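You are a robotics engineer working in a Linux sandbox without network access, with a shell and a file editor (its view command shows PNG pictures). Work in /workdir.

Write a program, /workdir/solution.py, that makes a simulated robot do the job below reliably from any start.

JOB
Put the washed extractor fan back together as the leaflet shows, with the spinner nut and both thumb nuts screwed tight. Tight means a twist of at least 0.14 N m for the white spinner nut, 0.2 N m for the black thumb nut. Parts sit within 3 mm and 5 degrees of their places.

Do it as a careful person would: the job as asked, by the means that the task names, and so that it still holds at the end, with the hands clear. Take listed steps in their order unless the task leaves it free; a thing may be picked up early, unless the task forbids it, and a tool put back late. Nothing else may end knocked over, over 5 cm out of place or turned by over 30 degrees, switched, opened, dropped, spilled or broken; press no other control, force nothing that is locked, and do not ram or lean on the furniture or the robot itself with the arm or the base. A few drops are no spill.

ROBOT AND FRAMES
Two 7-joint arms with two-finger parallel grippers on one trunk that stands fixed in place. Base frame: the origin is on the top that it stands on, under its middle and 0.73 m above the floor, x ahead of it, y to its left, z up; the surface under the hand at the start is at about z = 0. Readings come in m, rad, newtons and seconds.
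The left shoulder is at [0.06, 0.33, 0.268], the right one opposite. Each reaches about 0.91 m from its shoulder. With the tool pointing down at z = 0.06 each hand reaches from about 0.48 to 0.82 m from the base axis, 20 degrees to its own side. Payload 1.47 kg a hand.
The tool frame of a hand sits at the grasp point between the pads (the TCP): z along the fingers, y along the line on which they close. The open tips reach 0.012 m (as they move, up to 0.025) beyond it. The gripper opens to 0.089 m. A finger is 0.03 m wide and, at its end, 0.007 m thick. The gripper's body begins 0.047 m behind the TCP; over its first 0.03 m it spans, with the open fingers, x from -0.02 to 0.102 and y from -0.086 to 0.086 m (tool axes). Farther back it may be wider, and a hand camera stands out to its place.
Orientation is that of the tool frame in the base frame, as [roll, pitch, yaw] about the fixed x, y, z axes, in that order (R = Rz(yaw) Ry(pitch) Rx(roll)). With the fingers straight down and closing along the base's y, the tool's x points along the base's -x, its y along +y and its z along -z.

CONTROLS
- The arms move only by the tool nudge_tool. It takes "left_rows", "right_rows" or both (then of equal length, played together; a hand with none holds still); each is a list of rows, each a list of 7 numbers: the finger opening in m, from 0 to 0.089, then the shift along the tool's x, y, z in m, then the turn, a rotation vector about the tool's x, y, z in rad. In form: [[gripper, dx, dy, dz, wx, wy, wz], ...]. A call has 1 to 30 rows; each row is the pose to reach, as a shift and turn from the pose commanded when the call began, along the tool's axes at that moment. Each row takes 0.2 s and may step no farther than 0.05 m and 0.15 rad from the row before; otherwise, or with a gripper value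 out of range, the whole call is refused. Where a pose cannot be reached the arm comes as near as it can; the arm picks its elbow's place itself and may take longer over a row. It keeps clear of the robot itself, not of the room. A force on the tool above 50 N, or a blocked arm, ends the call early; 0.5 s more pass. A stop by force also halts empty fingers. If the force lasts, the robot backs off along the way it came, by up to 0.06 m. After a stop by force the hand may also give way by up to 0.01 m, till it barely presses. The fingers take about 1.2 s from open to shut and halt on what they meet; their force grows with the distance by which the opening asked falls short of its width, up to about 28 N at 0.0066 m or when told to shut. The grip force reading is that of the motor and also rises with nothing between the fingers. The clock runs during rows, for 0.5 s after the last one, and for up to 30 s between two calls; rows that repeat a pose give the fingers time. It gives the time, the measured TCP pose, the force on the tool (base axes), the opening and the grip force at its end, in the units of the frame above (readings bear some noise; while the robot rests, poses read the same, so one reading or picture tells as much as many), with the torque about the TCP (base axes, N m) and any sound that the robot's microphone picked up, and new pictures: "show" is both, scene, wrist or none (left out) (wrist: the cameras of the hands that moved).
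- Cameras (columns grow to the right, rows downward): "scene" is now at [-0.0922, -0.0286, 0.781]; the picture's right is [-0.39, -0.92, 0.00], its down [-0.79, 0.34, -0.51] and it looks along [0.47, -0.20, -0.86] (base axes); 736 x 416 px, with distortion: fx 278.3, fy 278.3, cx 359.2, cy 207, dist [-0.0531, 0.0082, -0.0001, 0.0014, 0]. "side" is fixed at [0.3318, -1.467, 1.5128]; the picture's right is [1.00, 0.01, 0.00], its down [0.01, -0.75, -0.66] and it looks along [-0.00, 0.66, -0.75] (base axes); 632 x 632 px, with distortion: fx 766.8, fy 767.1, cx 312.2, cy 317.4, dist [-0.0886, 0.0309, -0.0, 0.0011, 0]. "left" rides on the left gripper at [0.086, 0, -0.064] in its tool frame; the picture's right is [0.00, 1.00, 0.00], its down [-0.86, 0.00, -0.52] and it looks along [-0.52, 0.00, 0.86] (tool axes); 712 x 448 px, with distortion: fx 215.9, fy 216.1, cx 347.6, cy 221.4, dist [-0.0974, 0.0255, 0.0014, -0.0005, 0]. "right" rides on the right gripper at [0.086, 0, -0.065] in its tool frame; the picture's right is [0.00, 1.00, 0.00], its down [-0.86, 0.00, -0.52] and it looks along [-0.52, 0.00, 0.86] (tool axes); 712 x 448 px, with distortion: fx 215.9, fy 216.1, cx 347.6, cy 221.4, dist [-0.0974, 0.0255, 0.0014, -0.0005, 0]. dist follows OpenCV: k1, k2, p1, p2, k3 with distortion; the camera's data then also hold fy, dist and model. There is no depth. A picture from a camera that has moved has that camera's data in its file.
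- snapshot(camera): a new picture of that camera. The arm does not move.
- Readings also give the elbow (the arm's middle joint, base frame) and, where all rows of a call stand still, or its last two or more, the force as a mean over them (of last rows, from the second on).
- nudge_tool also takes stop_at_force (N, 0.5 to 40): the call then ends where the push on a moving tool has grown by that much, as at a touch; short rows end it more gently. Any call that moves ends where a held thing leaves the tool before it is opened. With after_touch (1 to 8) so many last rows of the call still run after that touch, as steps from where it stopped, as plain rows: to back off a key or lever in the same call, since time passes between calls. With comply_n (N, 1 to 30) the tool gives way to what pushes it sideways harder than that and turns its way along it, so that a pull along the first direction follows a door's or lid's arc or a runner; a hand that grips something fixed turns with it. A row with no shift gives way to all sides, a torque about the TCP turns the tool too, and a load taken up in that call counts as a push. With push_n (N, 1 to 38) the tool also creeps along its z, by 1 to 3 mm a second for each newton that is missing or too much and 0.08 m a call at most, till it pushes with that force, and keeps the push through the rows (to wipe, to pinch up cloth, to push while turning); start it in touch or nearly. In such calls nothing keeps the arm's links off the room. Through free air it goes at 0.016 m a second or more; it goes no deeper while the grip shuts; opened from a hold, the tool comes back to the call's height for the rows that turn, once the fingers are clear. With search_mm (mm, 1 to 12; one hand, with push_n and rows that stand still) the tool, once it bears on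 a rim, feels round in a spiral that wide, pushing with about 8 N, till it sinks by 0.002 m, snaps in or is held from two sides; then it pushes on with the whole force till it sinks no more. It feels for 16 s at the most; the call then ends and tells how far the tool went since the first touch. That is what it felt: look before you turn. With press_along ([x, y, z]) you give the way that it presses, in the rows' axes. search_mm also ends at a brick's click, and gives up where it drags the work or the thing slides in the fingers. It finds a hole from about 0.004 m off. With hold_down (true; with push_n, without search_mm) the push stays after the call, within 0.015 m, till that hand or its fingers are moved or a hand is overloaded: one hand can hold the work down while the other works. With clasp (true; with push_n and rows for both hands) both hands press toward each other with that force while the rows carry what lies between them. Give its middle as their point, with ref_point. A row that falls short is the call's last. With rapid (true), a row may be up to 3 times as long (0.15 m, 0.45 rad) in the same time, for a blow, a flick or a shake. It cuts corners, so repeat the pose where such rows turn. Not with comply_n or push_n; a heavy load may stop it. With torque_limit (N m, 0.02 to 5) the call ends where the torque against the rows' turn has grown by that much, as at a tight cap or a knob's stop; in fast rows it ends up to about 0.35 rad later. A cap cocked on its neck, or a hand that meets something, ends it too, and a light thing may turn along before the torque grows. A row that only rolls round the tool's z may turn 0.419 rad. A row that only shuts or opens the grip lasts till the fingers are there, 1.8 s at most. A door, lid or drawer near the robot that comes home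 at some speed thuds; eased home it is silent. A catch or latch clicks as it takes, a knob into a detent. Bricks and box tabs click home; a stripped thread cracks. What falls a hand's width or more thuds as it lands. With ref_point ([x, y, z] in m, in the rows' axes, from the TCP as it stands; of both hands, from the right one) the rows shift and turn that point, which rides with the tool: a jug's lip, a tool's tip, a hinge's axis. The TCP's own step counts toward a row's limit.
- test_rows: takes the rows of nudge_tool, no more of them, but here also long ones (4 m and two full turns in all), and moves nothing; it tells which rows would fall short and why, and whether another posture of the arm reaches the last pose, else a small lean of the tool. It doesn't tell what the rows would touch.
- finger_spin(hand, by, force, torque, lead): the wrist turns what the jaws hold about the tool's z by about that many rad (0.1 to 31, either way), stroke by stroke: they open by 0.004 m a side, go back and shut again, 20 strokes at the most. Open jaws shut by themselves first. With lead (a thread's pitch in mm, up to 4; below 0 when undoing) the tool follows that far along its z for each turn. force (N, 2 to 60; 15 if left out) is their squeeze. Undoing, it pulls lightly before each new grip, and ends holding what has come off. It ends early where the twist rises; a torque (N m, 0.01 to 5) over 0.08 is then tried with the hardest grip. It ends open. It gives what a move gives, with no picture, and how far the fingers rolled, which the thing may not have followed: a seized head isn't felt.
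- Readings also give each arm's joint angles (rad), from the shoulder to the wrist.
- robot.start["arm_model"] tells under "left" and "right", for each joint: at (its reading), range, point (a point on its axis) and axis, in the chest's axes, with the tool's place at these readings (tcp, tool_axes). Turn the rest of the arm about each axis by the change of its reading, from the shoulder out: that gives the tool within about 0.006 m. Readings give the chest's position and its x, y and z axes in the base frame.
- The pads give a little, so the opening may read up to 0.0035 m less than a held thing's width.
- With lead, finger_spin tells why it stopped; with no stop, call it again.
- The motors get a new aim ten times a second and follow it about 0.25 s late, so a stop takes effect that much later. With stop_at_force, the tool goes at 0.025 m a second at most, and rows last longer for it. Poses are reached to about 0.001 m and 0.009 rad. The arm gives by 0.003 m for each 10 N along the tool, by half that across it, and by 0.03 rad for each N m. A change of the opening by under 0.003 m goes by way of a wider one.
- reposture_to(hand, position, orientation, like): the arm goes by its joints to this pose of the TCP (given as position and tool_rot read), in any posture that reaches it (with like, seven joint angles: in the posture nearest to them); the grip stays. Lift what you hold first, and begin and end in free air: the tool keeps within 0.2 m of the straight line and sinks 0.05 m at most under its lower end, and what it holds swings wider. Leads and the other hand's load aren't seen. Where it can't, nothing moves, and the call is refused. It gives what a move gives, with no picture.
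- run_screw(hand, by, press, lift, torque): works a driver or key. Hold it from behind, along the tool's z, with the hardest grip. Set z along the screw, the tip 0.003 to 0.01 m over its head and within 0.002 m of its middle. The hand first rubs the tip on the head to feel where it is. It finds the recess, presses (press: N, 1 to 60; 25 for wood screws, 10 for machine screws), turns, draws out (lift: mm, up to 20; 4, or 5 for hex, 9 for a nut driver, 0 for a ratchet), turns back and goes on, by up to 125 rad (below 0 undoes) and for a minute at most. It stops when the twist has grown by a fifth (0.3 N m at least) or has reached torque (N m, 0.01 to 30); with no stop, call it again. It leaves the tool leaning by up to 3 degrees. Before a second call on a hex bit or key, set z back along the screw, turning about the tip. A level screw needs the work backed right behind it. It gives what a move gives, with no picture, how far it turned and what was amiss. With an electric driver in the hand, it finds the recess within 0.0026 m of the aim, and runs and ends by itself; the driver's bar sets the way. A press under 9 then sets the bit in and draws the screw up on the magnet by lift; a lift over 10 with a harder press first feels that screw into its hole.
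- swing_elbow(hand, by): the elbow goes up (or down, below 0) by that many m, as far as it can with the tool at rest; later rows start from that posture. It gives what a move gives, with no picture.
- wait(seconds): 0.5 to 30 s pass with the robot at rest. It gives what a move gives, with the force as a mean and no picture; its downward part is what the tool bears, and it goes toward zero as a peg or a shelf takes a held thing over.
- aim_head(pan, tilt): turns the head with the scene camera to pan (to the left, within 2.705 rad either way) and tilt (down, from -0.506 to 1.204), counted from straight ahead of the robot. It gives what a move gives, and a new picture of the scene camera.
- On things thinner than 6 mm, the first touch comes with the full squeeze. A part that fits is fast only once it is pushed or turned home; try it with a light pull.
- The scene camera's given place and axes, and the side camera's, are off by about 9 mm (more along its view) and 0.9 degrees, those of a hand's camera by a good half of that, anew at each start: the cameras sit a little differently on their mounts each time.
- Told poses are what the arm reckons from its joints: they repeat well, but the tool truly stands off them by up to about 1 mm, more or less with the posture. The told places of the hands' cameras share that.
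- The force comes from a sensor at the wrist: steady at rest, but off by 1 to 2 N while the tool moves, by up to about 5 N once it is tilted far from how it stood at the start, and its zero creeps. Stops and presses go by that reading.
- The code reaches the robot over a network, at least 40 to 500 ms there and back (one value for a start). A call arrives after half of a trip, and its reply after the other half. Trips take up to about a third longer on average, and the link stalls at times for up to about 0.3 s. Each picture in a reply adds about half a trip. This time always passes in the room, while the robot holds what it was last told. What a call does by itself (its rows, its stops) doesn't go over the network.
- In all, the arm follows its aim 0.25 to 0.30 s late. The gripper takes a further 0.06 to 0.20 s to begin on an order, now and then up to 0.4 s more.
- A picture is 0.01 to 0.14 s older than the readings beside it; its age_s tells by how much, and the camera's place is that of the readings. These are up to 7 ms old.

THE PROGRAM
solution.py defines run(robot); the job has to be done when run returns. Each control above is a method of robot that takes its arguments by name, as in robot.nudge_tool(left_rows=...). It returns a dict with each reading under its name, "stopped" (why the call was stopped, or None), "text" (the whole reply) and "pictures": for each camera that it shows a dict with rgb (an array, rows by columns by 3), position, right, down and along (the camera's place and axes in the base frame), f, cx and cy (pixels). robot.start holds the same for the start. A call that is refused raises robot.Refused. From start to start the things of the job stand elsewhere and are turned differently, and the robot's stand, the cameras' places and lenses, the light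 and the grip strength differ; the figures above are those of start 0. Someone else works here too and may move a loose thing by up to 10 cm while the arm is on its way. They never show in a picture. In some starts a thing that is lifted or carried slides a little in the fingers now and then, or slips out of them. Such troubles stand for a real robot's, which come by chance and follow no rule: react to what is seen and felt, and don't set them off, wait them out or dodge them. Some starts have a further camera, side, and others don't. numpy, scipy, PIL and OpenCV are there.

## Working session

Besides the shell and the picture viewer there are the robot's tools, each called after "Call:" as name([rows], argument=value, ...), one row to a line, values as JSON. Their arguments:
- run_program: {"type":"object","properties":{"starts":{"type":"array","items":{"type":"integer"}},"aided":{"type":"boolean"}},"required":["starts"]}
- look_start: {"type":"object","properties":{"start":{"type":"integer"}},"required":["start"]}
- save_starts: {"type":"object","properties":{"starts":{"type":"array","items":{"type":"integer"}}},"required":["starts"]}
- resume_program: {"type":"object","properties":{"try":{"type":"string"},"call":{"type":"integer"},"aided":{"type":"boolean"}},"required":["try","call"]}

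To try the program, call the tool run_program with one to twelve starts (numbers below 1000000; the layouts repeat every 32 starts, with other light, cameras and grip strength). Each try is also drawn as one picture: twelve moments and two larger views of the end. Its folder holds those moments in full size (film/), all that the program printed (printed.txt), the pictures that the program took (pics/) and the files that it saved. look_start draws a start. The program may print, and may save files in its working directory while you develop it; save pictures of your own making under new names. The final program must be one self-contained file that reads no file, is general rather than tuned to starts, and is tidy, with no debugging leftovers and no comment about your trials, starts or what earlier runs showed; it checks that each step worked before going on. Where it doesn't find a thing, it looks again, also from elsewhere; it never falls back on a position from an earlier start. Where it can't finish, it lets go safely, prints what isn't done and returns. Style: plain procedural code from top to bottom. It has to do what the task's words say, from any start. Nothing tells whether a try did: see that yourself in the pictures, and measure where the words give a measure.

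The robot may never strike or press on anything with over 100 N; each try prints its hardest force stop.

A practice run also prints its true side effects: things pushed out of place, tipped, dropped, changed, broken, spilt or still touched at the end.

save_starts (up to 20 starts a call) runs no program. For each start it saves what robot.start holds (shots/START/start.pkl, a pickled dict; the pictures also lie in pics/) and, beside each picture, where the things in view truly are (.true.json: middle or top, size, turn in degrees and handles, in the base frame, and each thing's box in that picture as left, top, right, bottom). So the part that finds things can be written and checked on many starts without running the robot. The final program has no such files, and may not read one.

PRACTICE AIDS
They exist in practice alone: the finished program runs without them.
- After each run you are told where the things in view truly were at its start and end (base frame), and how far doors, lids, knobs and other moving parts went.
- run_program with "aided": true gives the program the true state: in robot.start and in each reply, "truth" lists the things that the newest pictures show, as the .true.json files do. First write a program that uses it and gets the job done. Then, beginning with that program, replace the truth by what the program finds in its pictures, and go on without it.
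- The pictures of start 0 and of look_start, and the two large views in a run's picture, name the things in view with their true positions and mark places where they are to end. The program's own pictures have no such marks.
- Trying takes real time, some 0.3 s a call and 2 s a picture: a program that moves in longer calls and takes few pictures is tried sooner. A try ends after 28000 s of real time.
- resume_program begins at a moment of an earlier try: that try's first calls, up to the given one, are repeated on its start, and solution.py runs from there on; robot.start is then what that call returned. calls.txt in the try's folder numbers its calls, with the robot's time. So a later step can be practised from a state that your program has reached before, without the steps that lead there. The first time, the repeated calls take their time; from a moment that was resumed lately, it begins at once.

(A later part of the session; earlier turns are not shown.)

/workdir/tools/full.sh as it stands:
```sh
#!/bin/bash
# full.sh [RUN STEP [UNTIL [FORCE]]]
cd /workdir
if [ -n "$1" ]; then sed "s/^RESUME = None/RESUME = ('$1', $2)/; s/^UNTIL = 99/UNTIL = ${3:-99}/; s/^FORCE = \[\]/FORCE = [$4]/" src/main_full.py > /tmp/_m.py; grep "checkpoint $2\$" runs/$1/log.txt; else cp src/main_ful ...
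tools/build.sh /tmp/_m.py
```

```bash
cd /workdir && cat src/60_fit.py src/main_full.py src/debug.py
```

```text
# ------------------------------------------------------------------- fitting

def track(view, part=None, pose=None):
    """Fits the fan, as far as a part does not hide it, to a view; tells whether it is where it was."""
    outline = FAN.outline
    if part:
        outline = outline[~hidden_by(part, pose, camera_of(view)[:3, 3], apply(FAN.pose, outline[:, :3]))]
    seen, share = refine([view], outline, FAN.pose)
    dbg("  track", mm(seen), round(share, 2), len(outline), "truth", tr("frame"))
    there = share > (0.25 if apart(seen, FAN.pose) < 0.002 else 0.4)
    if there:
        FAN.pose = seen
    return there


def seek_fan(robot, part, held, seat):
    """Looks for the fan from high up, where it has been moved."""
    hand = part.hand
    for x, y in ((0.0, -0.12), (-0.05, 0.0), (0.05, -0.2)):
        go(robot, hand, upright(*FAN.pose[:2, 3] + [x, y], 0.24, yaw_of(seat)) @ np.linalg.inv(held))
        view = look(robot, hand)
        yaws = yaw_of(FAN.pose) + np.arange(-0.6, 0.6, 0.03)
        old, FAN.pose = FAN.pose, search([view], FAN.outline[::2], FAN.pose[:2, 3], 0.13, 0.0, yaws)[0][1]
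        if track(view, part, view["tool"] @ held):
            return
        FAN.pose = old
    raise Trouble("the fan is not to be found")


def slat_in_hand(view, held):
    """How a slat lies in the fingers, by its sides and by where its cream colour ends."""
    view = {**view, "gap": 0.012}   # its far part shows between the fingers
    pose, share = refine([view], SLAT_SIDES, view["tool"] @ held, (0, 0.003, 0, 0, 0, 0.003), (6, 3, 2))
    xs = np.arange(0.068, 0.108, 0.00025)
    colours = sample(view["image"], project(view, apply(pose, grid(xs, [-0.001, 0, 0.001], [TAB_TOP])))[None])
    colours = colours.reshape(3, -1, 3).mean(0)
    steps = np.convolve(colours @ CREAM / (colours.mean(1) + 60), np.repeat([-1, 1], 14), "valid") / 14
    pose = pose @ shift(xs[steps.argmax() + 14] - 0.088)
    dbg("  in hand", mm6(np.linalg.inv(view["tool"] @ held) @ pose), round(share, 2), "step", round(steps.max(), 3), "nominal", mm(view["tool"] @ held), "truth", tr("slat", pose))
    return np.linalg.inv(view["tool"]) @ pose if steps.max() > 0.05 else held


def in_hand(view, part, held):
    """How the part really lies in the fingers."""
    if part.name == "slat":
        return slat_in_hand(view, held)
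    pivot = np.linalg.inv(held) @ shift(z=TIP - 0.005)
    least = find_edges(view, part.outline, view["tool"] @ held, 2)["seen"]
    swings = [(0, 0)]
    if part.play[4]:
        swings += [(roll, pitch) for roll in {0, 4 * part.play[3]} for pitch in np.arange(-0.15, 0.16, 0.05)]
    fits = []
    for roll, pitch in swings:
        for x in np.arange(-0.012, 0.0121, 0.003):
            start = view["tool"] @ held @ pivot @ shift(x) @ turn(roll, pitch) @ np.linalg.inv(pivot)
            pose, share = refine([view], part.outline, start, part.play, (6, 3, 1.5, 1.5), pivot, least)
            slid = as_step(np.linalg.inv(view["tool"] @ held @ pivot) @ pose @ pivot)
            fits.append((share - 6 * np.linalg.norm(slid[:3]) - 0.8 * abs(slid[4]), share, slid))
        merit, share, slid = max(fits, key=lambda fit: fit[0])
        if merit > 0.7 and np.linalg.norm(slid[:3]) < 0.003 and abs(slid[4]) < 0.03:
            break
    dbg("  in hand", mm6(from_step(slid)), round(share, 2), "nominal", mm(view["tool"] @ held), "truth", tr(part.name, view["tool"] @ held), "gap", gap_of(part.hand))
    if part.turns > 2 and abs(slid[0]) < 0.004:   # the fingers hide so much of a round part that a small slide is unsure
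        slid[0] *= 0.3
    return held @ pivot @ from_step(slid) @ np.linalg.inv(pivot) if share > 0.45 else held


def bring_over(robot, part, seat):
    """Carries a part to above its seat and has a look at both."""
    arm = ARM[part.hand]
    aside = shift(y=-np.copysign(1, seat[1, 3]) * part.aside, z=part.entry + 0.018 + abs(part.aside) / 3)
    for _ in range(3):
        go(robot, part.hand, FAN.pose @ aside @ seat @ np.linalg.inv(arm["held"]))
        expect_held(part)
        view = look(robot, part.hand)
        arm["held"] = in_hand(view, part, arm["held"])
        if track(view, part, view["tool"] @ arm["held"]):
            return
        seek_fan(robot, part, arm["held"], seat)
    raise Trouble("the fan does not stay put")


def settle(robot, hand, tool, points):
    """Works the tool to a pose as closely as the joints allow, judged at the given points of it."""
    play(robot, hand, line(ARM[hand]["aim"], tool, 0.015))
    for _ in range(2):
        if np.linalg.norm((apply(tool, points) - apply(tool_of(hand), points))[:, :2], axis=1).max() < 0.0008:
            break
        play(robot, hand, [ARM[hand]["aim"] @ from_step(0.6 * as_step(np.linalg.inv(tool_of(hand)) @ tool))])


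def lower_into(robot, part, seat):
    """Lowers a part, feeling for the way where it catches; tells whether it came near enough to its seat."""
    hand, held = part.hand, ARM[part.hand]["held"]
    home = part.thread + 0.002

    def above():
        return (tool_of(hand) @ held)[2, 3] - seat[2, 3]

    def descend(force):
        feel_to(robot, hand, shift(z=-above() - 0.002) @ ARM[hand]["aim"], force)
        dbg("  lowered", round(above() * 1000, 1), status(hand))
        expect_held(part)

    def press(rows, **options):
        down = [float(v) for v in -ARM[hand]["aim"][2, :3]]
        play(robot, hand, [ARM[hand]["aim"]] * rows, press_along=down, **options)
        dbg("  searched" if "search_mm" in options else "  pushed", round(above() * 1000, 1), status(hand))
        expect_held(part)

    settle(robot, hand, shift(z=part.entry + 0.008) @ seat @ np.linalg.inv(held),
           apply(held, np.outer([1, -1], part.end)))
    descend(3.0)
    unsure = part.name == "slat" and not ARM[hand]["gauged"]   # one that has slid down may be home already
    for spiral in (None,) if unsure else (2.0, 3.5, None):
        before = np.inf
        while home < above() < before - 0.0015:
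            before = above()
            press(6, push_n=4)
            if home + 0.006 < above() < before - 0.0015:
                descend(5.0)
        if above() <= max(home, 0.004):
            return True
        if spiral:
            press(3, push_n=6, search_mm=spiral)
    return False


def start_thread(robot, part, seat):
    """Gives a nut its first turn and tries it with a light pull; gives the TCP's place for spinning it."""
    hand, held = part.hand, ARM[part.hand]["held"]
    axis = shift(*(seat[:2, 3] + (tool_of(hand) @ held)[:2, 3]) / 2)
    play(robot, hand, [axis @ turn(z=-0.125 * k) @ np.linalg.inv(axis) @ ARM[hand]["aim"] for k in range(1, 17)],
         push_n=3)
    dbg("  turned", mm(tool_of(hand) @ held), status(hand))
    caught = feel_to(robot, hand, shift(z=0.004) @ ARM[hand]["aim"], 2.5)
    dbg("  pulled", mm(tool_of(hand) @ held), status(hand))
    if not caught:
        raise Trouble(f"the {part.name} has not caught its thread")
    return np.r_[axis[:2, 3], seat[2, 3] + part.spin_at + TIP]


def wind_back(robot, part, place, heading):
    """Lets go of a nut and rolls back toward a heading, with the fingers too close for the bar's grips to meet them."""
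    hand = part.hand
    grip(robot, hand, part.width + 0.0065)
    way = twist_of(hand, ARM[hand]["aim"]) - twist_of(hand, upright(*place, heading))
    roll(robot, hand, np.clip(way, -STROKE, STROKE))
    settle(robot, hand, pointing_down(*place, yaw_of(ARM[hand]["aim"])), np.zeros((1, 3)))


def screw_down(robot, part, place):
    """Runs a started nut down with a light grip and tightens it till the twist has twice risen to the torque.

    Tells how far it was run down.
    """
    hand = part.hand
    turned, snug, tight = 0.0, False, 0
    if NOSPIN and part.name == "thumb nut": return 99   # DEV
    for _ in range(40):
        if snug:
            wind_back(robot, part, place, yaw_of(FAN.pose) + 0.5)
            LAST.update(robot.finger_spin(hand=hand, by=1.0, force=15, torque=part.torque, lead=0.01))
            ARM[hand].update(aim=tool_of(hand), gap=gap_of(hand))
            dbg("  spun", status(hand), went())
            snug = "rose to the torque" in str(LAST["stopped"])
            tight = tight + 1 if snug else 0
            if tight == 2:
                return turned
        else:
            wind_back(robot, part, place, bearing(hand, place)[0] + STROKE / 2)
            dbg("  back", status(hand))
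            grip(robot, hand, part.width - 0.0035)
            dbg("  grip", status(hand))
            before = twist_of(hand, tool_of(hand))
            stop = roll(robot, hand, min(before + STROKE / 2, STROKE), torque_limit=0.07)
            turned += before - twist_of(hand, tool_of(hand))
            dbg("  stroke", round(turned, 2), status(hand), went()[:150])
            snug = stop is not None or turned > 42
    raise Stuck(f"the {part.name} does not come tight")


def height_over_seat(view, part, place):
    """How high over its seat a view shows a part."""
    leeway = (0, 0, 0.01, 0, 0, 0) if part.turns > 2 else (0.0005, 0.0003, 0.01, 0.03 * (part.name != "slat"), 0.03, 0.003)
    least = find_edges(view, part.outline, place, 2)["seen"]
    fits = [refine([view], part.outline, shift(z=z) @ place, leeway, least=least) for z in (0.0, 0.007, 0.014)]
    pose, share = max(fits, key=lambda fit: fit[1] - 20 * abs(fit[0][2, 3] - place[2, 3]))
    dbg("  check", [(round((p[2, 3] - place[2, 3]) * 1000, 1), round(s, 2)) for p, s in fits], "truth", tr(part.name, pose))
    return pose[2, 3] - place[2, 3] if share > 0.4 else 0.0


def check_seat(robot, part, seat):
    """Draws the hand back from a part that it has let go, and tells how high over its seat that lies."""
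    hand = part.hand
    over = lifted(ARM[hand]["aim"], max(tool_of(hand)[2, 3] + 0.04, 0.13))
    go(robot, hand, shift(x=0.06 * (part.name == "slat")) @ over, height=over[2, 3])
    view = look(robot, hand)
    if part.name != "panel":
        track(view, part, FAN.pose @ seat)
    return height_over_seat(view, part, FAN.pose @ seat)


def note_fitted(part, seat):
    """Adds a part on top of the frame to the outline by which the fan is tracked."""
    if seat[2, 3] >= RIM_TOP:
        covered = hidden_by(part, seat, apply(seat, [0, 0, 9.0]), FAN.outline[:, :3] * [1, 1, 0])
        added = placed(part.outline[::2 if part.name == "slat" else 1], *seat[:3, 3], yaw_of(seat))
        FAN.outline, FAN.top = np.vstack([FAN.outline[~covered], added]), 0.118


def gauge_slat(robot, hand):
    """Rests the held slat on the panel's margin to feel how far it has slid out of the fingers."""
    held = ARM[hand]["held"]
    margin = FAN.pose @ upright(0.1, 0, RIM_TOP + PLATE_TOP, -np.pi / 2)
    go(robot, hand, shift(z=0.025) @ margin @ np.linalg.inv(held))
    feel_to(robot, hand, shift(z=-0.008) @ margin @ np.linalg.inv(held), 3.0)
    pose = tool_of(hand) @ held
    ARM[hand].update(gauged=True, held=np.linalg.inv(tool_of(hand)) @ shift(z=margin[2, 3] - pose[2, 3]) @ pose)
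    dbg("  gauged", round((margin[2, 3] - pose[2, 3]) * 1000, 1), status(hand))


def fit(robot, part, seat, may_retake):
    """Fits the held part and lets go; one that then shows too high is taken again. Tells whether it is in place."""
    bring_over(robot, part, seat)
    place = FAN.pose @ seat
    lowered = lower_into(robot, part, place)
    if part.thread:
        turned = screw_down(robot, part, start_thread(robot, part, place))
        if check_seat(robot, part, seat) > 0.003 and turned < 20:
            raise Stuck(f"the {part.name} has jammed above its seat")
        return True
    if not lowered:
        raise Trouble(f"the {part.name} does not go into its place")
    grip(robot, part.hand, part.release)
    height = check_seat(robot, part, seat)
    if FORCE and FORCE[0] == "retake " + part.name: height = 0.0041; FORCE.pop(0)   # DEV
    if height < 0.004:
        return True
    if not may_retake:
        print(f"In doubt: the {part.name} felt home, but looks {height * 1000:.0f} mm high")
        return True
    place = shift(z=height) @ FAN.pose @ seat
    hold = hold_of(part, *part.holds[0])
    go(robot, part.hand, shift(z=0.038) @ place @ hold, part.opening)
    take(robot, part, place, hold)
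    return False


def install(robot, name, seat):
    """Fetches a part and fits it at a seat that is given in the frame's axes."""
    _tag[0] = name   # DEV
    failures = retakes = 0
    for _ in range(20):
        part = held_part()
        try:
            dbg("INSTALL", name, _, part and part.hand)
            if part is None:
                failures = 0
                fetch(robot, PARTS[name])
                if FORCE and FORCE[0][0] == "drop" and FORCE[0][1] == name: force_drop(robot, *FORCE.pop(0)[2:])   # DEV
            elif failures > 1 and (part is FALLEN_SLAT or name != "slat") or badly_held(part):
                set_down(robot, part.hand)
            elif part is FALLEN_SLAT:
                pass_to_left(robot)
            elif failures and name == "slat":
                failures = 0
                gauge_slat(robot, part.hand)
            elif fit(robot, part, seat, retakes < 2):
                HINTS[name].pop()
                return note_fitted(part, seat)
            else:
                retakes += 1
        except Trouble as trouble:
            print(f"{trouble}; trying again")
            dbg("TROUBLE", trouble, status(PARTS[name].hand))
            if "slipped" in str(trouble): dbg("  then", look(robot, PARTS[name].hand) and "", tr(name))   # DEV
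            failures += 1
    raise Stuck(f"the {name} is not in place")


# ------------------------------------------------------------------- the job

STEPS = (   # the parts in the order of the leaflet, each with its seat in the frame's axes
    [("collar", upright(0, 0, MOTOR_TOP)),
     ("propeller", upright(0, 0, COLLAR_TOP)),
     ("spinner nut", upright(0, 0, HUB_TOP, NUT_HEADING)),
     ("oil trap", upright(POCKET_X, 0, POCKET_FLOOR, np.pi / 2)),
     ("panel", upright(0, 0, RIM_TOP))]
    + [("slat", upright(slot * SLOT_PITCH, 0, RIM_TOP + PLATE_TOP, -np.pi / 2)) for slot in range(3, -4, -1)]
    + [("clamp bar", upright(0, y, RIM_TOP + RAIL_TOP)) for y in (-STUD_Y, STUD_Y)]
    + [("thumb nut", upright(0, y, RIM_TOP + RAIL_TOP + BAR_TOP, NUT_HEADING)) for y in (-STUD_Y, STUD_Y)])


def stand_down(robot, hand):
    """Puts back what a hand still holds and takes the hand out of the way."""
    try:
        if holding(hand):
            set_down(robot, hand)
        park(robot, hand)
    except (Trouble, robot.Refused) as trouble:
        print(f"The {hand} hand is not clear: {trouble}")


RESUME = None   # DEV
UNTIL = 99   # DEV
NOSPIN = False   # DEV
FORCE = []   # DEV
DEV_SKIP = True   # DEV
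CK = [1, 2, 3, 4, 6, 7, 8, 9, 10, 11, 12, 13, 15, 16, 18, 19]   # DEV
def run(robot):
    robot = _Proxy(robot)   # DEV
    LAST.update(robot.start)
    for hand in HANDS:
        ARM[hand].update(aim=tool_of(hand), gap=WIDE_OPEN)
    if RESUME: restore(robot, f'{RESUME[0]}/ck_{RESUME[1]}')   # DEV
    for done, (name, seat) in enumerate(STEPS):
        if RESUME and CK[done] < RESUME[1] or CK[done] > UNTIL: continue   # DEV
        checkpoint(str(CK[done]))   # DEV
        try:
            install(robot, name, seat)
        except (Stuck, robot.Refused) as reason:
            if DEV_SKIP and isinstance(reason, Stuck) and name != "panel" and not held_part(): print("SKIPPED", reason); dbg("SKIPPED", reason); continue   # DEV
            print(f"Stopped: {reason}. Not fitted: {', '.join(name for name, _ in STEPS[done:])}.")
            break
    else:
        print("The fan is put together and its three nuts are tight.")
    checkpoint("20")   # DEV
    for hand in sorted(HANDS, key=holding, reverse=True):
        stand_down(robot, hand)


import pickle as _pk, time as _tm, copy as _cp
np.set_printoptions(suppress=True, linewidth=200)
_views = []
_look = look
def look(robot, hand):
    v = _look(robot, hand)
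    _views.append({**{k: x for k, x in v.items() if k != 'image'}, 'mount': MOUNT.get(hand, np.eye(4)).copy(), 't': LAST['time_s'], 'tag': _tag[0], 'call': _count[0]})
    _pk.dump(_views, open('views.pkl', 'wb'))
    return v
_tag = ['']
_count = [0]
_truth = {}
_log = open('log.txt', 'w')
def dbg(*a):
    print(f"[{LAST.get('time_s', 0):.0f} c{_count[0]} v{len(_views) - 1}]", *a, file=_log, flush=True)
def mm(T):
    return np.round(np.r_[T[:3, 3] * 1000, np.degrees(yaw_of(T))], 1)
def mm6(T):
    s = as_step(T)
    return np.round(np.r_[s[:3] * 1000, np.degrees(s[3:])], 1)
def truth(name):
    return [t for t in _truth.get('now', []) if name in t['name']]
def status(hand):
    return (f"{mm(tool_of(hand))} F{np.round(LAST[hand + '_ft_force'], 1)} M{np.round(LAST[hand + '_moment'], 2)} "
            f"gap {gap_of(hand) * 1000:.1f} grip {LAST[hand + '_grip_force']} stop {str(LAST.get('stopped'))[:60]}")
class _Proxy:
    def __init__(self, robot):
        self._r = robot; self.start = robot.start; self.Refused = robot.Refused
        self._calls = open('calls_full.txt', 'w')
        _truth['now'] = robot.start.get('truth', [])
    def __getattr__(self, name):
        def call(**kw):
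            try:
                out = getattr(self._r, name)(**kw)
            except self.Refused as e:
                print(_count[0], name, 'REFUSED', e, kw, file=self._calls, flush=True); raise
            _count[0] += 1
            if out.get('truth'): _truth['now'] = out['truth']
            short = {k: (f'{len(v)} rows, last {np.round(v[-1], 4)}' if k.endswith('_rows') else v) for k, v in kw.items()}
            print('##', _count[0], name, short, '\n', out.get('text', '') if name != 'snapshot' else '', file=self._calls, flush=True)
            return out
        return call
def checkpoint(name, **more):
    _pk.dump({'MOUNT': MOUNT, 'ARM': ARM, 'JOB': globals().get('JOB', {}), 'FAN': vars(FAN), 'TAKEN': TAKEN, 'TRAY': TRAY.pose, 'HINTS': HINTS, 'SURVEYS': {h: [{**v, 'image': v['image'].astype(np.float16)} for v in vs] for h, vs in SURVEYS.items()}, 'count': _count[0], 'LAST': {k: v for k, v in LAST.items() if k != 'pictures'}, **more}, open(f'ck_{name}.pkl', 'wb'))
    dbg('checkpoint', name)
def restore(robot, path):
    import glob
    s = _pk.load(open(glob.glob('/workdir/runs/' + path + '.pkl')[0], 'rb'))
    MOUNT.update({h: m for h, m in s['MOUNT'].items() if not np.array_equal(m, np.eye(4))}); ARM.update({h: {'gauged': False, **a} for h, a in s['ARM'].items()}); globals().setdefault('JOB', {}).update(s['JOB']); _count[0] = s['count']
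    vars(FAN).update(s['FAN']); TAKEN.extend(s['TAKEN']); SURVEYS.update({h: [{**v, 'image': v['image'].astype(np.float32)} for v in vs] for h, vs in s['SURVEYS'].items()})
    LAST.update(s['LAST']); LAST.update(robot.start); HINTS.update(s.get('HINTS', {}))
    if 'TRAY' in s: TRAY.pose = s['TRAY']
    elif 'right' in SURVEYS: track_tray(SURVEYS['right'])
    return s
def tr(name, pose=None):
    key = {'spinner nut': 'spinner', 'clamp bar': 'bar', 'thumb nut': 'thumb', 'oil trap': 'oil'}.get(name, name)
    T = truth(key)
    if pose is not None and T: T = [min(T, key=lambda t: np.linalg.norm(np.array(t['centre']) - pose[:3, 3]))]
    return [([round(c * 1000) for c in t['centre'][:2]], [round(c * 1000) for c in t['foot_top_z']], t['yaw'] + 90, t['tilt']) for t in T]
def went():
    skip = ('time_s', 'left_', 'right_', 'chest', 'head pan', 'right joints', 'left joints')
    return ' | '.join(l for l in LAST['text'].split('\n') if not l.startswith(skip))
def force_drop(robot, offset, height, push, yaw=0.0):
    hand = held_part().hand
    pose = shift(*offset, height) @ ARM[hand]['source'] @ turn(z=yaw)
    go(robot, hand, pose @ np.linalg.inv(ARM[hand]['held']))
    grip(robot, hand, 0.05); play(robot, hand, [shift(z=0.006) @ ARM[hand]['aim']])
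    play(robot, hand, line(ARM[hand]['aim'], ARM[hand]['aim'] @ shift(y=push), 0.04)); rise(robot, hand)
    dbg('FORCED DROP', look(robot, hand) and '', tr(ARM[hand]['part'].name, pose))
```

```bash
cd /workdir && ls runs | tail -20 && tools/full.sh 033_start95 18 19 && cat tools/lg.sh tools/build.sh
```

```text
028_start46
028_start55
028_start58
028_start63
029_start33
030_start33
031_start33
032_start33
033_start104
033_start35
033_start64
033_start69
033_start71
033_start76
033_start78
033_start82
033_start83
033_start84
033_start87
033_start95
[858 c346 v78] checkpoint 18
#!/bin/bash
d=/workdir/runs/$1
grep -v 'checkpoint\|likely\|  spot\|  tray\|INSTALL.* 1 \(right\|left\)$' $d/log.txt | sed 's/np.float64//g; s/stop stopped in row/stop/; s/(right hand)//g; s/(left hand)//g; s/the [a-z]* tool went since the first touch//; s/| stopped.*//; s/: the force on the tool chang.*/force/; s/ stop None//g; s/ grip [0-9.]*//g; s/ M\[[^]]*\]//g; s/  */ /g; s/\[ /[/g; s/ \]/]/g; s/, /,/g' | cut -c1-${2:-220}; cat $d/printed.txt
#!/bin/bash
# build.sh main_file [nodebug]
cd /workdir
if [ -z "$2" ]; then cat src/[0-9]*.py src/debug.py $1 > solution.py; else cat src/[0-9]*.py $1 > solution.py; fi
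python3 -c "import ast;ast.parse(open('solution.py').read())"
```

Call:
resume_program(try="033_start95", call=346, aided=true)

```text
start 95: the program ran to its end; ended at 1308 s after 216 calls; force stops 0; side effects: none; picture: runs/034_start95/film.png
truly, at the start (base frame, m): extractor fan frame middle [0.307, 0.0, 0.057], turned -90.0 degrees; black shaft collar middle [0.118, -0.001, 0.006], turned -29.0 degrees; blue propeller middle [0.253, -0.205, 0.017], turned -169.0 degrees; orange oil trap middle [0.377, -0.419, 0.019], turned 92.0 degrees; white front panel middle [0.308, 0.254, 0.015], turned -90.0 degrees; cream louvre slat middle [0.202, -0.39, 0.014], turned -90.0 degrees; cream louvre slat middle [0.224, -0.39, 0.014], turned -90.0 degrees; cream louvre slat middle [0.246, -0.39, 0.014], turned -90.0 degrees; cream louvre slat middle [0.268, -0.39, 0.014], turned -90.0 degrees; cream louvre slat middle [0.29, -0.39, 0.014], turned -90.0 degrees; cream louvre slat middle [0.312, -0.39, 0.014], turned -90.0 degrees; cream louvre slat middle [0.334, -0.39, 0.014], turned -90.0 degrees; silver clamp bar middle [0.308, 0.459, 0.02], turned -90.0 degrees; silver clamp bar middle [0.308, 0.403, 0.02], turned -90.0 degrees; white spinner nut middle [0.508, -0.315, 0.01], turned 113.0 degrees; black thumb nut middle [0.479, -0.418, 0.008], turned 30.0 degrees
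truly, at the end (base frame, m): extractor fan frame middle [0.307, 0.0, 0.057], turned -90.0 degrees; black shaft collar middle [0.328, -0.001, 0.034], turned -156.0 degrees; blue propeller middle [0.328, -0.002, 0.053], turned 166.0 degrees; orange oil trap middle [0.196, 0.0, 0.059], turned -90.0 degrees; white front panel middle [0.329, 0.001, 0.095], turned -90.0 degrees; cream louvre slat middle [0.351, 0.001, 0.099], turned -90.0 degrees; cream louvre slat middle [0.395, 0.0, 0.099], turned -90.0 degrees; cream louvre slat middle [0.329, 0.001, 0.099], turned -90.0 degrees; cream louvre slat middle [0.373, 0.001, 0.099], turned -90.0 degrees; cream louvre slat middle [0.307, 0.001, 0.098], turned -90.0 degrees; cream louvre slat middle [0.263, 0.001, 0.099], turned -90.0 degrees; cream louvre slat middle [0.284, 0.0, 0.099], turned -90.0 degrees; silver clamp bar middle [0.327, 0.098, 0.105], turned -90.0 degrees; silver clamp bar middle [0.329, -0.097, 0.105], turned -89.0 degrees; white spinner nut middle [0.329, 0.0, 0.077], turned -139.0 degrees; black thumb nut middle [0.329, -0.098, 0.11], turned 36.0 degrees
The fan is put together and its three nuts are tight.
```

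```bash
cd /workdir && ls runs | tail -3 && cat runs/034_start95/log.txt | grep -v 'likely\|  spot\|  tray' | sed 's/np.float64//g; s/ stop None//g; s/  */ /g' | cut -c1-230 | head -80
```

```text
033_start87
033_start95
034_start95
[859 c346 v-1] checkpoint 18
[859 c346 v-1] INSTALL thumb nut 0 None
[869 c348 v-1] repostured [-0.164, -0.143, 0.047, 2.133, 0.009, 1.155, 1.66]
[871 c351 v0] choice 0.28 [ 478.2 -418.7 2. 0.1] [ 4. 0. -31.5 0. 0. 0. ] 0 of 349
[878 c353 v1] hover [ 478.3 -418.2 -0.5 0.1] 0.67 truth [([479, -418], [0, 15], 120.0, 0)]
[883 c356 v1] shut [ 482.9 -418.3 32.1 0.1] F[-0.3 -0.3 0.2] M[ 0.04 -0.02 0.01] gap 26.0 grip 27.9
[884 c357 v1] load -0.1
[887 c358 v1] INSTALL thumb nut 1 right
[890 c360 v2] in hand [-1.4 1.3 -0. 0. -0. -0. ] 0.65 nominal [330.5 -95.5 132. 46.2] truth [([331, -97], [132, 147], 165.0, 0)] gap 0.026
[890 c360 v2] track [328.5 0.7 0. 0.5] 0.61 419 truth [([307, 0], [0, 114], 0.0, 0)]
[893 c362 v2] lowered 11.3 [331.8 -92.6 146.4 46.1] F[-0.1 -0.2 0.5] M[-0.01 0. 0.01] gap 26.0 grip 27.8 stop stopped in row 4 (right hand): the force on the tool changed
[895 c363 v2] pushed 11.2 [332.1 -92.2 146.3 46.1] F[-1.1 -0.9 4. ] M[-0.03 0.04 0.01] gap 26.0 grip 28.2
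[899 c364 v2] searched 5.5 [330.8 -94.9 140.6 46.1] F[0.2 0.2 0.5] M[0.01 0. 0.01] gap 25.2 grip 28.0 stop stopped in row 3 (right hand): it sank and bears again, or i
[903 c365 v2] turned [326.8 -97.9 108.2 -68.4] [ 329.8 -101.6 140.3 -68.4] F[-3.5 -0.4 2.2] M[0. 0.09 0.05] gap 25.2 grip 28.2
[904 c366 v2] pulled [326.7 -97.9 108.2 -68.4] [ 329.8 -101.6 140.3 -68.4] F[-4.1 -0.7 1.9] M[ 0.03 -0.04 0.04] gap 25.2 grip 27.7 stop stopped in row 1 (right hand): the force on the tool changed
[910 c370 v2] back [328.8 -97.8 136.7 95.3] F[-0.1 -0.3 -0.1] M[0.05 0. 0.01] gap 32.4 grip 0.1
[912 c371 v2] grip [328.2 -98.7 136.7 95.4] F[-3.2 -0.3 0.8] M[0.08 0.04 0. ] gap 26.8 grip 16.1
[915 c372 v2] stroke 2.38 [327.5 -97.4 136.1 -40.7] F[-5.1 2.4 0.8] M[0.08 0.16 0.03] gap 26.8 grip 16.0 
[922 c376 v2] back [328.9 -98.5 136.2 123. ] F[-0.3 0. -0.2] M[ 0.01 -0.02 0.01] gap 32.0 grip 0.0
[924 c377 v2] grip [328.6 -98.6 136.1 123.1] F[-3.3 -3.1 1.6] M[0. 0.09 0.03] gap 25.2 grip 10.7
[926 c378 v2] stroke 5.24 [327.3 -97.3 135.7 -40.7] F[-4.7 2.1 0. ] M[0.05 0.22 0.02] gap 25.2 grip 11.0 
[934 c383 v2] back [329.3 -98. 136.9 123. ] F[-0.1 -0.2 -0.2] M[0.04 0.01 0.01] gap 31.6 grip 0.1
[935 c384 v2] grip [328.4 -98.5 136.5 122.7] F[-0.3 -0.5 0.1] M[0.03 0.01 0.01] gap 26.8 grip 15.5
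[938 c385 v2] stroke 8.11 [327.4 -97.3 136.3 -41.2] F[-1.5 2.8 -0.1] M[0.09 0.04 0.03] gap 26.8 grip 15.8 
[943 c388 v2] back [328.8 -98.6 136.5 122.5] F[-0.1 -0.3 -0.1] M[0.05 0.01 0.01] gap 32.0 grip 0.0
[945 c389 v2] grip [328.6 -98.7 136.5 122.4] F[-0.1 -0.7 0. ] M[ 0. 0.05 -0.02] gap 26.4 grip 16.4
[948 c390 v2] stroke 10.96 [328.7 -98.2 136.2 -40.8] F[-0.3 0.7 -0.2] M[0.06 0. 0.04] gap 25.2 grip 12.5 
[952 c393 v2] back [329.2 -98.3 136.5 122.8] F[-0.3 -0.2 -0.1] M[ 0.03 -0.02 0.01] gap 32.4 grip 0.1
[954 c394 v2] grip [328.6 -98.6 136.3 122.8] F[-1.1 -3. 0.9] M[-0.02 -0.02 0.03] gap 26.8 grip 16.3
[956 c395 v2] stroke 13.82 [327.2 -97.3 135.7 -40.9] F[-5. 2.5 0. ] M[0.1 0.16 0.03] gap 26.8 grip 16.1 
[962 c398 v2] back [328.7 -98.6 136.8 122.6] F[-0.3 -0.4 0.1] M[ 0.05 -0.03 0.01] gap 32.0 grip 0.0
[963 c399 v2] grip [328.8 -99. 136.4 122.5] F[-2.9 -3.1 1.6] M[0.05 0.06 0.01] gap 26.4 grip 15.9
[967 c400 v2] stroke 16.68 [329. -98.5 136.1 -41.2] F[-0.4 -1.3 -0.1] M[ 0.05 0.02 -0.01] gap 25.2 grip 12.0 
[973 c403 v2] back [328.9 -97.9 136.4 122.7] F[-0.4 -0.1 -0.3] M[ 0.03 -0.04 0.02] gap 32.4 grip 0.0
[974 c404 v2] grip [328.6 -98.7 136.4 122.8] F[-3.6 -3.3 1.6] M[ 0.05 -0.01 0.04] gap 26.8 grip 15.7
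[977 c405 v2] stroke 19.54 [327.7 -97.6 136. -40.9] F[-4. 2.5 -0.2] M[0.15 0.05 0.02] gap 26.8 grip 15.8 
[982 c408 v2] back [329. -97.5 136.3 122.6] F[-0.4 -0.4 -0.2] M[ 0.06 -0.03 0.02] gap 32.0 grip 0.1
[983 c409 v2] grip [328.5 -98.7 136.2 122.6] F[-2.7 -1.9 1.4] M[-0.06 0.11 -0.01] gap 26.4 grip 16.2
[986 c410 v2] stroke 22.39 [328.7 -98.1 135.9 -40.9] F[-1.6 2. -0.2] M[0.1 0.02 0.03] gap 26.0 grip 14.3 
[991 c413 v2] back [329.6 -98.5 136.6 122.4] F[ 0. -0.2 -0.1] M[0.04 0.03 0.02] gap 32.0 grip 0.0
[993 c414 v2] grip [328.8 -98.8 136.3 122.5] F[-3.5 -2.8 2. ] M[-0.08 0.09 0.03] gap 26.4 grip 15.8
[995 c415 v2] stroke 25.25 [327.4 -97.4 135.7 -40.7] F[-4.5 2.1 0. ] M[0.15 0.04 0.05] gap 26.4 grip 15.6 
[1002 c419 v2] back [329. -98.1 136.4 122.5] F[-0.1 -0.1 0.2] M[0.02 0.02 0.02] gap 31.6 grip 0.0
[1004 c420 v2] grip [328.7 -98.6 136.3 123. ] F[-0.3 -0.8 0. ] M[ 0.03 0.05 -0.01] gap 26.8 grip 16.6
[1007 c421 v2] stroke 28.12 [327.5 -97.4 135.8 -41.2] F[-4.8 2.2 -0.1] M[0.09 0.13 0.04] gap 26.8 grip 16.5 
[1013 c425 v2] back [329.7 -98.1 136.8 122.7] F[-0.5 -0.1 -0.1] M[ 0.01 -0.05 0.01] gap 32.0 grip 0.0
[1015 c426 v2] grip [328.5 -98.4 136.8 122.7] F[-3.2 -0.7 1.1] M[ 0.05 0.03 -0.01] gap 25.2 grip 10.0
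[1019 c427 v2] stroke 30.97 [327.7 -97.3 136.3 -40.7] F[-5.4 1.7 0. ] M[0.13 0.06 0.03] gap 24.8 grip 10.1 
[1024 c430 v2] back [328.8 -98.6 136.5 122.9] F[-0.5 -0.2 0. ] M[ 0.03 -0.05 0.01] gap 31.6 grip 0.0
[1025 c431 v2] grip [328.9 -98.9 136.5 122.9] F[-4.3 -0.5 1.1] M[ 0.02 -0.09 0.01] gap 26.8 grip 15.9
[1028 c432 v2] stroke 33.84 [327.3 -96.9 135.9 -41. ] F[-4.8 4.8 0. ] M[0.08 0.14 0.03] gap 26.8 grip 16.4 
[1035 c436 v2] back [329.3 -97.8 136.8 122.8] F[-0.6 -0.3 0. ] M[ 0.06 -0.06 0.02] gap 32.0 grip 0.0
[1037 c437 v2] grip [328.8 -98.6 136.6 122.8] F[-4.3 -1.3 1.1] M[ 0.1 -0.11 0. ] gap 26.4 grip 16.0
[1040 c438 v2] stroke 36.7 [328.7 -98.3 136.2 -41.1] F[-1.3 1.1 -0.1] M[ 0.14 -0.08 0.03] gap 25.6 grip 14.3 
[1045 c441 v2] back [329.2 -98.4 136.9 122.6] F[-0.7 -0.1 -0.1] M[ 0.02 -0.09 0.01] gap 32.0 grip 0.0
[1046 c442 v2] grip [328.7 -98.7 136.8 122.6] F[-3.9 -3.3 1.7] M[-0.01 -0.01 0.03] gap 26.4 grip 15.2
[1048 c443 v2] stroke 38.12 [328. -97.8 136.4 41.5] F[-0.8 0. -0.1] M[ 0.06 -0.1 -0.11] gap 25.2 grip 13.1 stop stopped in row 5 (right hand): the torque grew by the amount stopped in row 5 (right hand): the torque grew by the amo
[1066 c448 v2] spun [329.1 -97.9 136.4 14.4] F[-0.9 -0.4 -0.2] M[ 0.07 -0.11 0.01] gap 39.6 grip 0.0 stop the twist at the wrist rose to the torque asked for fingers rolled: 0.279 | strokes: 2 | stopped: the twist at the wrist ros
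[1082 c452 v2] spun [328.5 -98. 136.1 14.3] F[-0.9 -0.2 -0.2] M[ 0.04 -0.11 0.01] gap 39.2 grip 0.1 stop the twist at the wrist rose to the torque asked for fingers rolled: 0.157 | strokes: 2 | stopped: the twist at the wrist rose
[1084 c454 v3] track [328.3 0.2 0. 0.4] 0.64 410 truth [([307, 0], [0, 114], 0.0, 0)]
[1084 c454 v3] check [((1.0), (0.31)), ((1.0), (0.28)), ((13.7), (0.11))] truth [([329, -98], [102, 117], 126.0, 0)]
[1084 c454 v3] checkpoint 19
[1084 c454 v3] INSTALL thumb nut 0 None
[1090 c457 v4] choice 0.37 [ 424.7 -326.2 2. -0. ] [ -8. 0. -31.5 0. 0. 0. ] 0 of 52
[1096 c459 v5] hover [ 425. -326.9 4.2 -0. ] 0.63 truth [([329, -98], [102, 117], 126.0, 0)]
[1102 c462 v5] shut [ 417. -327. 35.3 -0.1] F[-0.7 -0.2 0.2] M[ 0.03 -0.08 0. ] gap 24.8 grip 27.6
[1103 c463 v5] load 0.2
[1105 c464 v5] INSTALL thumb nut 1 right
[1108 c466 v6] in hand [-0.8 1.6 -0. 0. 0. -0. ] 0.63 nominal [327. 98.2 133.8 46.3] truth [([329, -98], [102, 117], 126.0, 0)] gap 0.0248
[1108 c466 v6] track [328.9 -1.2 0. 0.4] 0.63 449 truth [([307, 0], [0, 114], 0.0, 0)]
[1113 c469 v6] lowered 8.4 [321.8 92.6 142.7 46.3] F[-0.7 -0.2 -0.1] M[ 0. -0.03 0.01] gap 24.8 grip 28.3 stop stopped in row 4 (right hand): the force on the tool changed
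[1115 c470 v6] pushed 5.4 [322.1 92.7 139.7 46.2] F[-1.9 -2.5 4.6] M[-0.05 -0.04 0. ] gap 24.8 grip 27.8
[1119 c471 v6] turned [326. 97.5 107.9 -68. ] [324.7 105.3 139.2 -68. ] F[-4.4 -0.4 3.8] M[-0.01 0.13 -0.01] gap 24.8 grip 27.6
[1120 c472 v6] pulled [325.9 97.5 107.9 -68.1] [324.7 105.3 139.2 -68.1] F[-2.2 1.9 -0.3] M[ 0. -0.02 -0.01] gap 24.8 grip 27.1 stop stopped in row 1 (right hand): the force on the tool changed
[1127 c477 v6] back [328.3 96. 136.4 95.5] F[-0.6 -0.1 -0.2] M[ 0.01 -0.06 0.01] gap 32.4 grip 0.0
[1128 c478 v6] grip [328.1 96.1 136.3 95.5] F[-0.9 -0.2 0. ] M[ 0.02 -0.04 0.02] gap 26.0 grip 13.1
[1131 c479 v6] stroke 2.09 [327.2 98.2 135.8 -23.9] F[-2.1 2.6 -0.5] M[0.03 0.06 0.03] gap 25.2 grip 11.0 
[1136 c482 v6] back [328.3 96.6 136.6 139.8] F[-0.4 0.1 -0.4] M[-0.01 -0.02 0.01] gap 31.6 grip 0.0
[1138 c483 v6] grip [328.7 97.1 137. 139.8] F[-0.3 0.2 -0.2] M[ 0. -0.05 0.01] gap 26.8 grip 16.1
[1141 c484 v6] stroke 4.96 [326.3 98.8 136.3 -24.3] F[-3.7 0.8 -0.1] M[-0.01 0.11 0.04] gap 26.8 grip 15.8 
```

```bash
cd /workdir && cat runs/034_start95/log.txt | grep -v 'likely\|  spot\|  tray\| back \| grip \[' | sed 's/np.float64//g; s/ stop None//g; s/  */ /g' | cut -c1-330 | tail -22; grep -A22 'finger_spin' runs/034_start95/calls_full.txt | grep -v '^left_\|^chest\|^head\|^right_el\|^right_j' | cut -c1-400 | head -40; ls -la --time-style=full-iso runs/034_start95 | head -20
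```

```text
[1115 c470 v6] pushed 5.4 [322.1 92.7 139.7 46.2] F[-1.9 -2.5 4.6] M[-0.05 -0.04 0. ] gap 24.8 grip 27.8
[1119 c471 v6] turned [326. 97.5 107.9 -68. ] [324.7 105.3 139.2 -68. ] F[-4.4 -0.4 3.8] M[-0.01 0.13 -0.01] gap 24.8 grip 27.6
[1120 c472 v6] pulled [325.9 97.5 107.9 -68.1] [324.7 105.3 139.2 -68.1] F[-2.2 1.9 -0.3] M[ 0. -0.02 -0.01] gap 24.8 grip 27.1 stop stopped in row 1 (right hand): the force on the tool changed
[1131 c479 v6] stroke 2.09 [327.2 98.2 135.8 -23.9] F[-2.1 2.6 -0.5] M[0.03 0.06 0.03] gap 25.2 grip 11.0 
[1141 c484 v6] stroke 4.96 [326.3 98.8 136.3 -24.3] F[-3.7 0.8 -0.1] M[-0.01 0.11 0.04] gap 26.8 grip 15.8 
[1150 c489 v6] stroke 7.82 [326.3 98.4 136.3 -24. ] F[-2.7 2.5 -0.1] M[0.03 0.02 0.04] gap 26.4 grip 15.5 
[1161 c495 v6] stroke 10.69 [326.8 98.7 135.9 -24.3] F[-3.3 2.6 -0.4] M[ 0.08 -0.03 0.03] gap 25.2 grip 12.2 
[1171 c500 v6] stroke 13.56 [326.7 98.6 135.9 -24.2] F[-2.8 3.6 -0.4] M[ 0.07 -0.01 0.04] gap 26.8 grip 15.8 
[1181 c505 v6] stroke 16.42 [327.6 98. 136.6 -24.1] F[-2.9 1.8 -0.3] M[ 0.08 -0.03 -0.01] gap 25.6 grip 14.2 
[1190 c510 v6] stroke 19.29 [326. 98.7 135.8 -24.2] F[-3.2 3.3 -0.3] M[0.05 0.02 0.03] gap 26.4 grip 16.4 
[1201 c515 v6] stroke 22.15 [326.4 98.6 136.2 -23.9] F[-5.6 3.1 -0.3] M[0. 0.04 0.03] gap 26.8 grip 16.1 
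[1212 c521 v6] stroke 25.01 [327. 98.2 135.9 -24.1] F[-1.9 3.4 -0.2] M[ 0.05 -0.06 0.04] gap 24.8 grip 10.1 
[1222 c526 v6] stroke 27.88 [326.5 98.6 136. -24. ] F[-4.4 3.5 -0.1] M[0.1 0.03 0.02] gap 26.8 grip 15.9 
[1232 c532 v6] stroke 30.74 [327.4 98.2 136.3 -24. ] F[-2.9 1.2 -0.1] M[ 0. -0.03 0.04] gap 24.8 grip 13.0 
[1242 c537 v6] stroke 33.61 [326. 98.9 136.1 -23.9] F[-4.3 2.6 -0.1] M[0.03 0.03 0.03] gap 26.8 grip 16.1 
[1252 c543 v6] stroke 36.48 [327. 98.6 136.3 -24.4] F[-4.1 2.6 0. ] M[ 0.07 -0.02 0.04] gap 26.4 grip 15.8 
[1263 c549 v6] stroke 38.28 [327.2 97.8 136.6 36.8] F[-0.7 1.9 -0.1] M[ 0.02 -0.02 -0.06] gap 25.2 grip 12.4 stop stopped in row 6 (right hand): the torque grew by the amount stopped in row 6 (right hand): the torque grew by the amount asked; the commanded pose is now the measured one
[1281 c554 v6] spun [328.6 98.1 136.5 3.7] F[-0.8 -0.2 -0.2] M[ 0.02 -0.1 0.01] gap 39.2 grip 0.2 stop the twist at the wrist rose to the torque asked for fingers rolled: 0.157 | strokes: 2 | stopped: the twist at the wrist rose to the torque asked for
[1299 c558 v6] spun [327.8 97.8 136.4 1.1] F[-0.8 -0.3 0. ] M[ 0.04 -0.11 0.01] gap 40.0 grip 0.1 stop the twist at the wrist rose to the torque asked for fingers rolled: 0.349 | strokes: 2 | stopped: the twist at the wrist rose to the torque asked for
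[1300 c560 v7] track [328.4 -0.7 0. 0.5] 0.64 459 truth [([307, 0], [0, 114], 0.0, 0)]
[1300 c560 v7] check [((-0.7), (0.54)), ((-0.7), (0.54)), ((12.2), (0.06))] truth [([329, -98], [102, 117], 126.0, 0)]
[1300 c560 v7] checkpoint 20
## 448 finger_spin {'hand': 'right', 'by': 1.0, 'force': 15, 'torque': 0.27, 'lead': 0.01} 
 time_s: 1066.2
right_position: [0.3291, -0.0979, 0.1364]
right_tool_rot: [-3.135, 0.0, 0.251]
right_ft_force: [-0.9, -0.4, -0.2]
right_mean force: [-0.85, -0.35, 0.01]
right_moment: [0.07, -0.11, 0.01]
right_finger_gap: 0.0396
right_grip_force: 0.0
--
## 452 finger_spin {'hand': 'right', 'by': 1.0, 'force': 15, 'torque': 0.27, 'lead': 0.01} 
 time_s: 1082.4
right_position: [0.3285, -0.098, 0.1361]
right_tool_rot: [3.14, 0.0, 0.25]
right_ft_force: [-0.9, -0.2, -0.2]
right_mean force: [-0.66, -0.03, -0.05]
right_moment: [0.04, -0.11, 0.01]
right_finger_gap: 0.0392
right_grip_force: 0.1
--
## 554 finger_spin {'hand': 'right', 'by': 1.0, 'force': 15, 'torque': 0.27, 'lead': 0.01} 
 time_s: 1280.8
right_position: [0.3286, 0.0981, 0.1365]
right_tool_rot: [3.142, 0.0, 0.064]
right_ft_force: [-0.8, -0.2, -0.2]
right_mean force: [-0.66, -0.24, -0.13]
right_moment: [0.02, -0.1, 0.01]
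right_finger_gap: 0.0392
right_grip_force: 0.2
--
## 558 finger_spin {'hand': 'right', 'by': 1.0, 'force': 15, 'torque': 0.27, 'lead': 0.01} 
 time_s: 1298.8
right_position: [0.3278, 0.0978, 0.1364]
right_tool_rot: [-3.141, -0.001, 0.019]
right_ft_force: [-0.8, -0.3, 0.0]
right_mean force: [-0.76, -0.2, -0.05]
right_moment: [0.04, -0.11, 0.01]
right_finger_gap: 0.04
right_grip_force: 0.1
total 75032
drwxr-xr-x  4 agent agent     4096 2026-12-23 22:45:38.471594147 +0000 .
drwxr-xr-x 63 agent agent     4096 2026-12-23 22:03:47.307706921 +0000 ..
-rw-r--r--  1 agent agent    12721 1970-01-01 00:00:00.000000000 +0000 calls.txt
-rw-r--r--  1 agent agent   196878 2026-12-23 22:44:29.094437438 +0000 calls_full.txt
-rw-r--r--  1 agent agent 24953230 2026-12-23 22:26:27.959645816 +0000 ck_18.pkl
-rw-r--r--  1 agent agent 24954193 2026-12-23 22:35:54.375620378 +0000 ck_19.pkl
-rw-r--r--  1 agent agent 24958310 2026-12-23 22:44:20.375597655 +0000 ck_20.pkl
drwxr-xr-x  2 agent agent     4096 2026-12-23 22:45:38.447594148 +0000 film
-rw-r--r--  1 agent agent  1622809 1970-01-01 00:00:00.000000000 +0000 film.png
-rw-r--r--  1 agent agent    15600 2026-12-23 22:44:20.375597655 +0000 log.txt
drwxr-xr-x  2 agent agent     4096 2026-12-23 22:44:20.164150204 +0000 pics
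-rw-r--r--  1 agent agent       54 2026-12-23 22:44:20.311597657 +0000 printed.txt
-rw-r--r--  1 agent agent    69587 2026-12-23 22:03:47.315087286 +0000 solution.py
-rw-r--r--  1 agent agent     5512 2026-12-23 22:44:20.184090077 +0000 views.pkl
```

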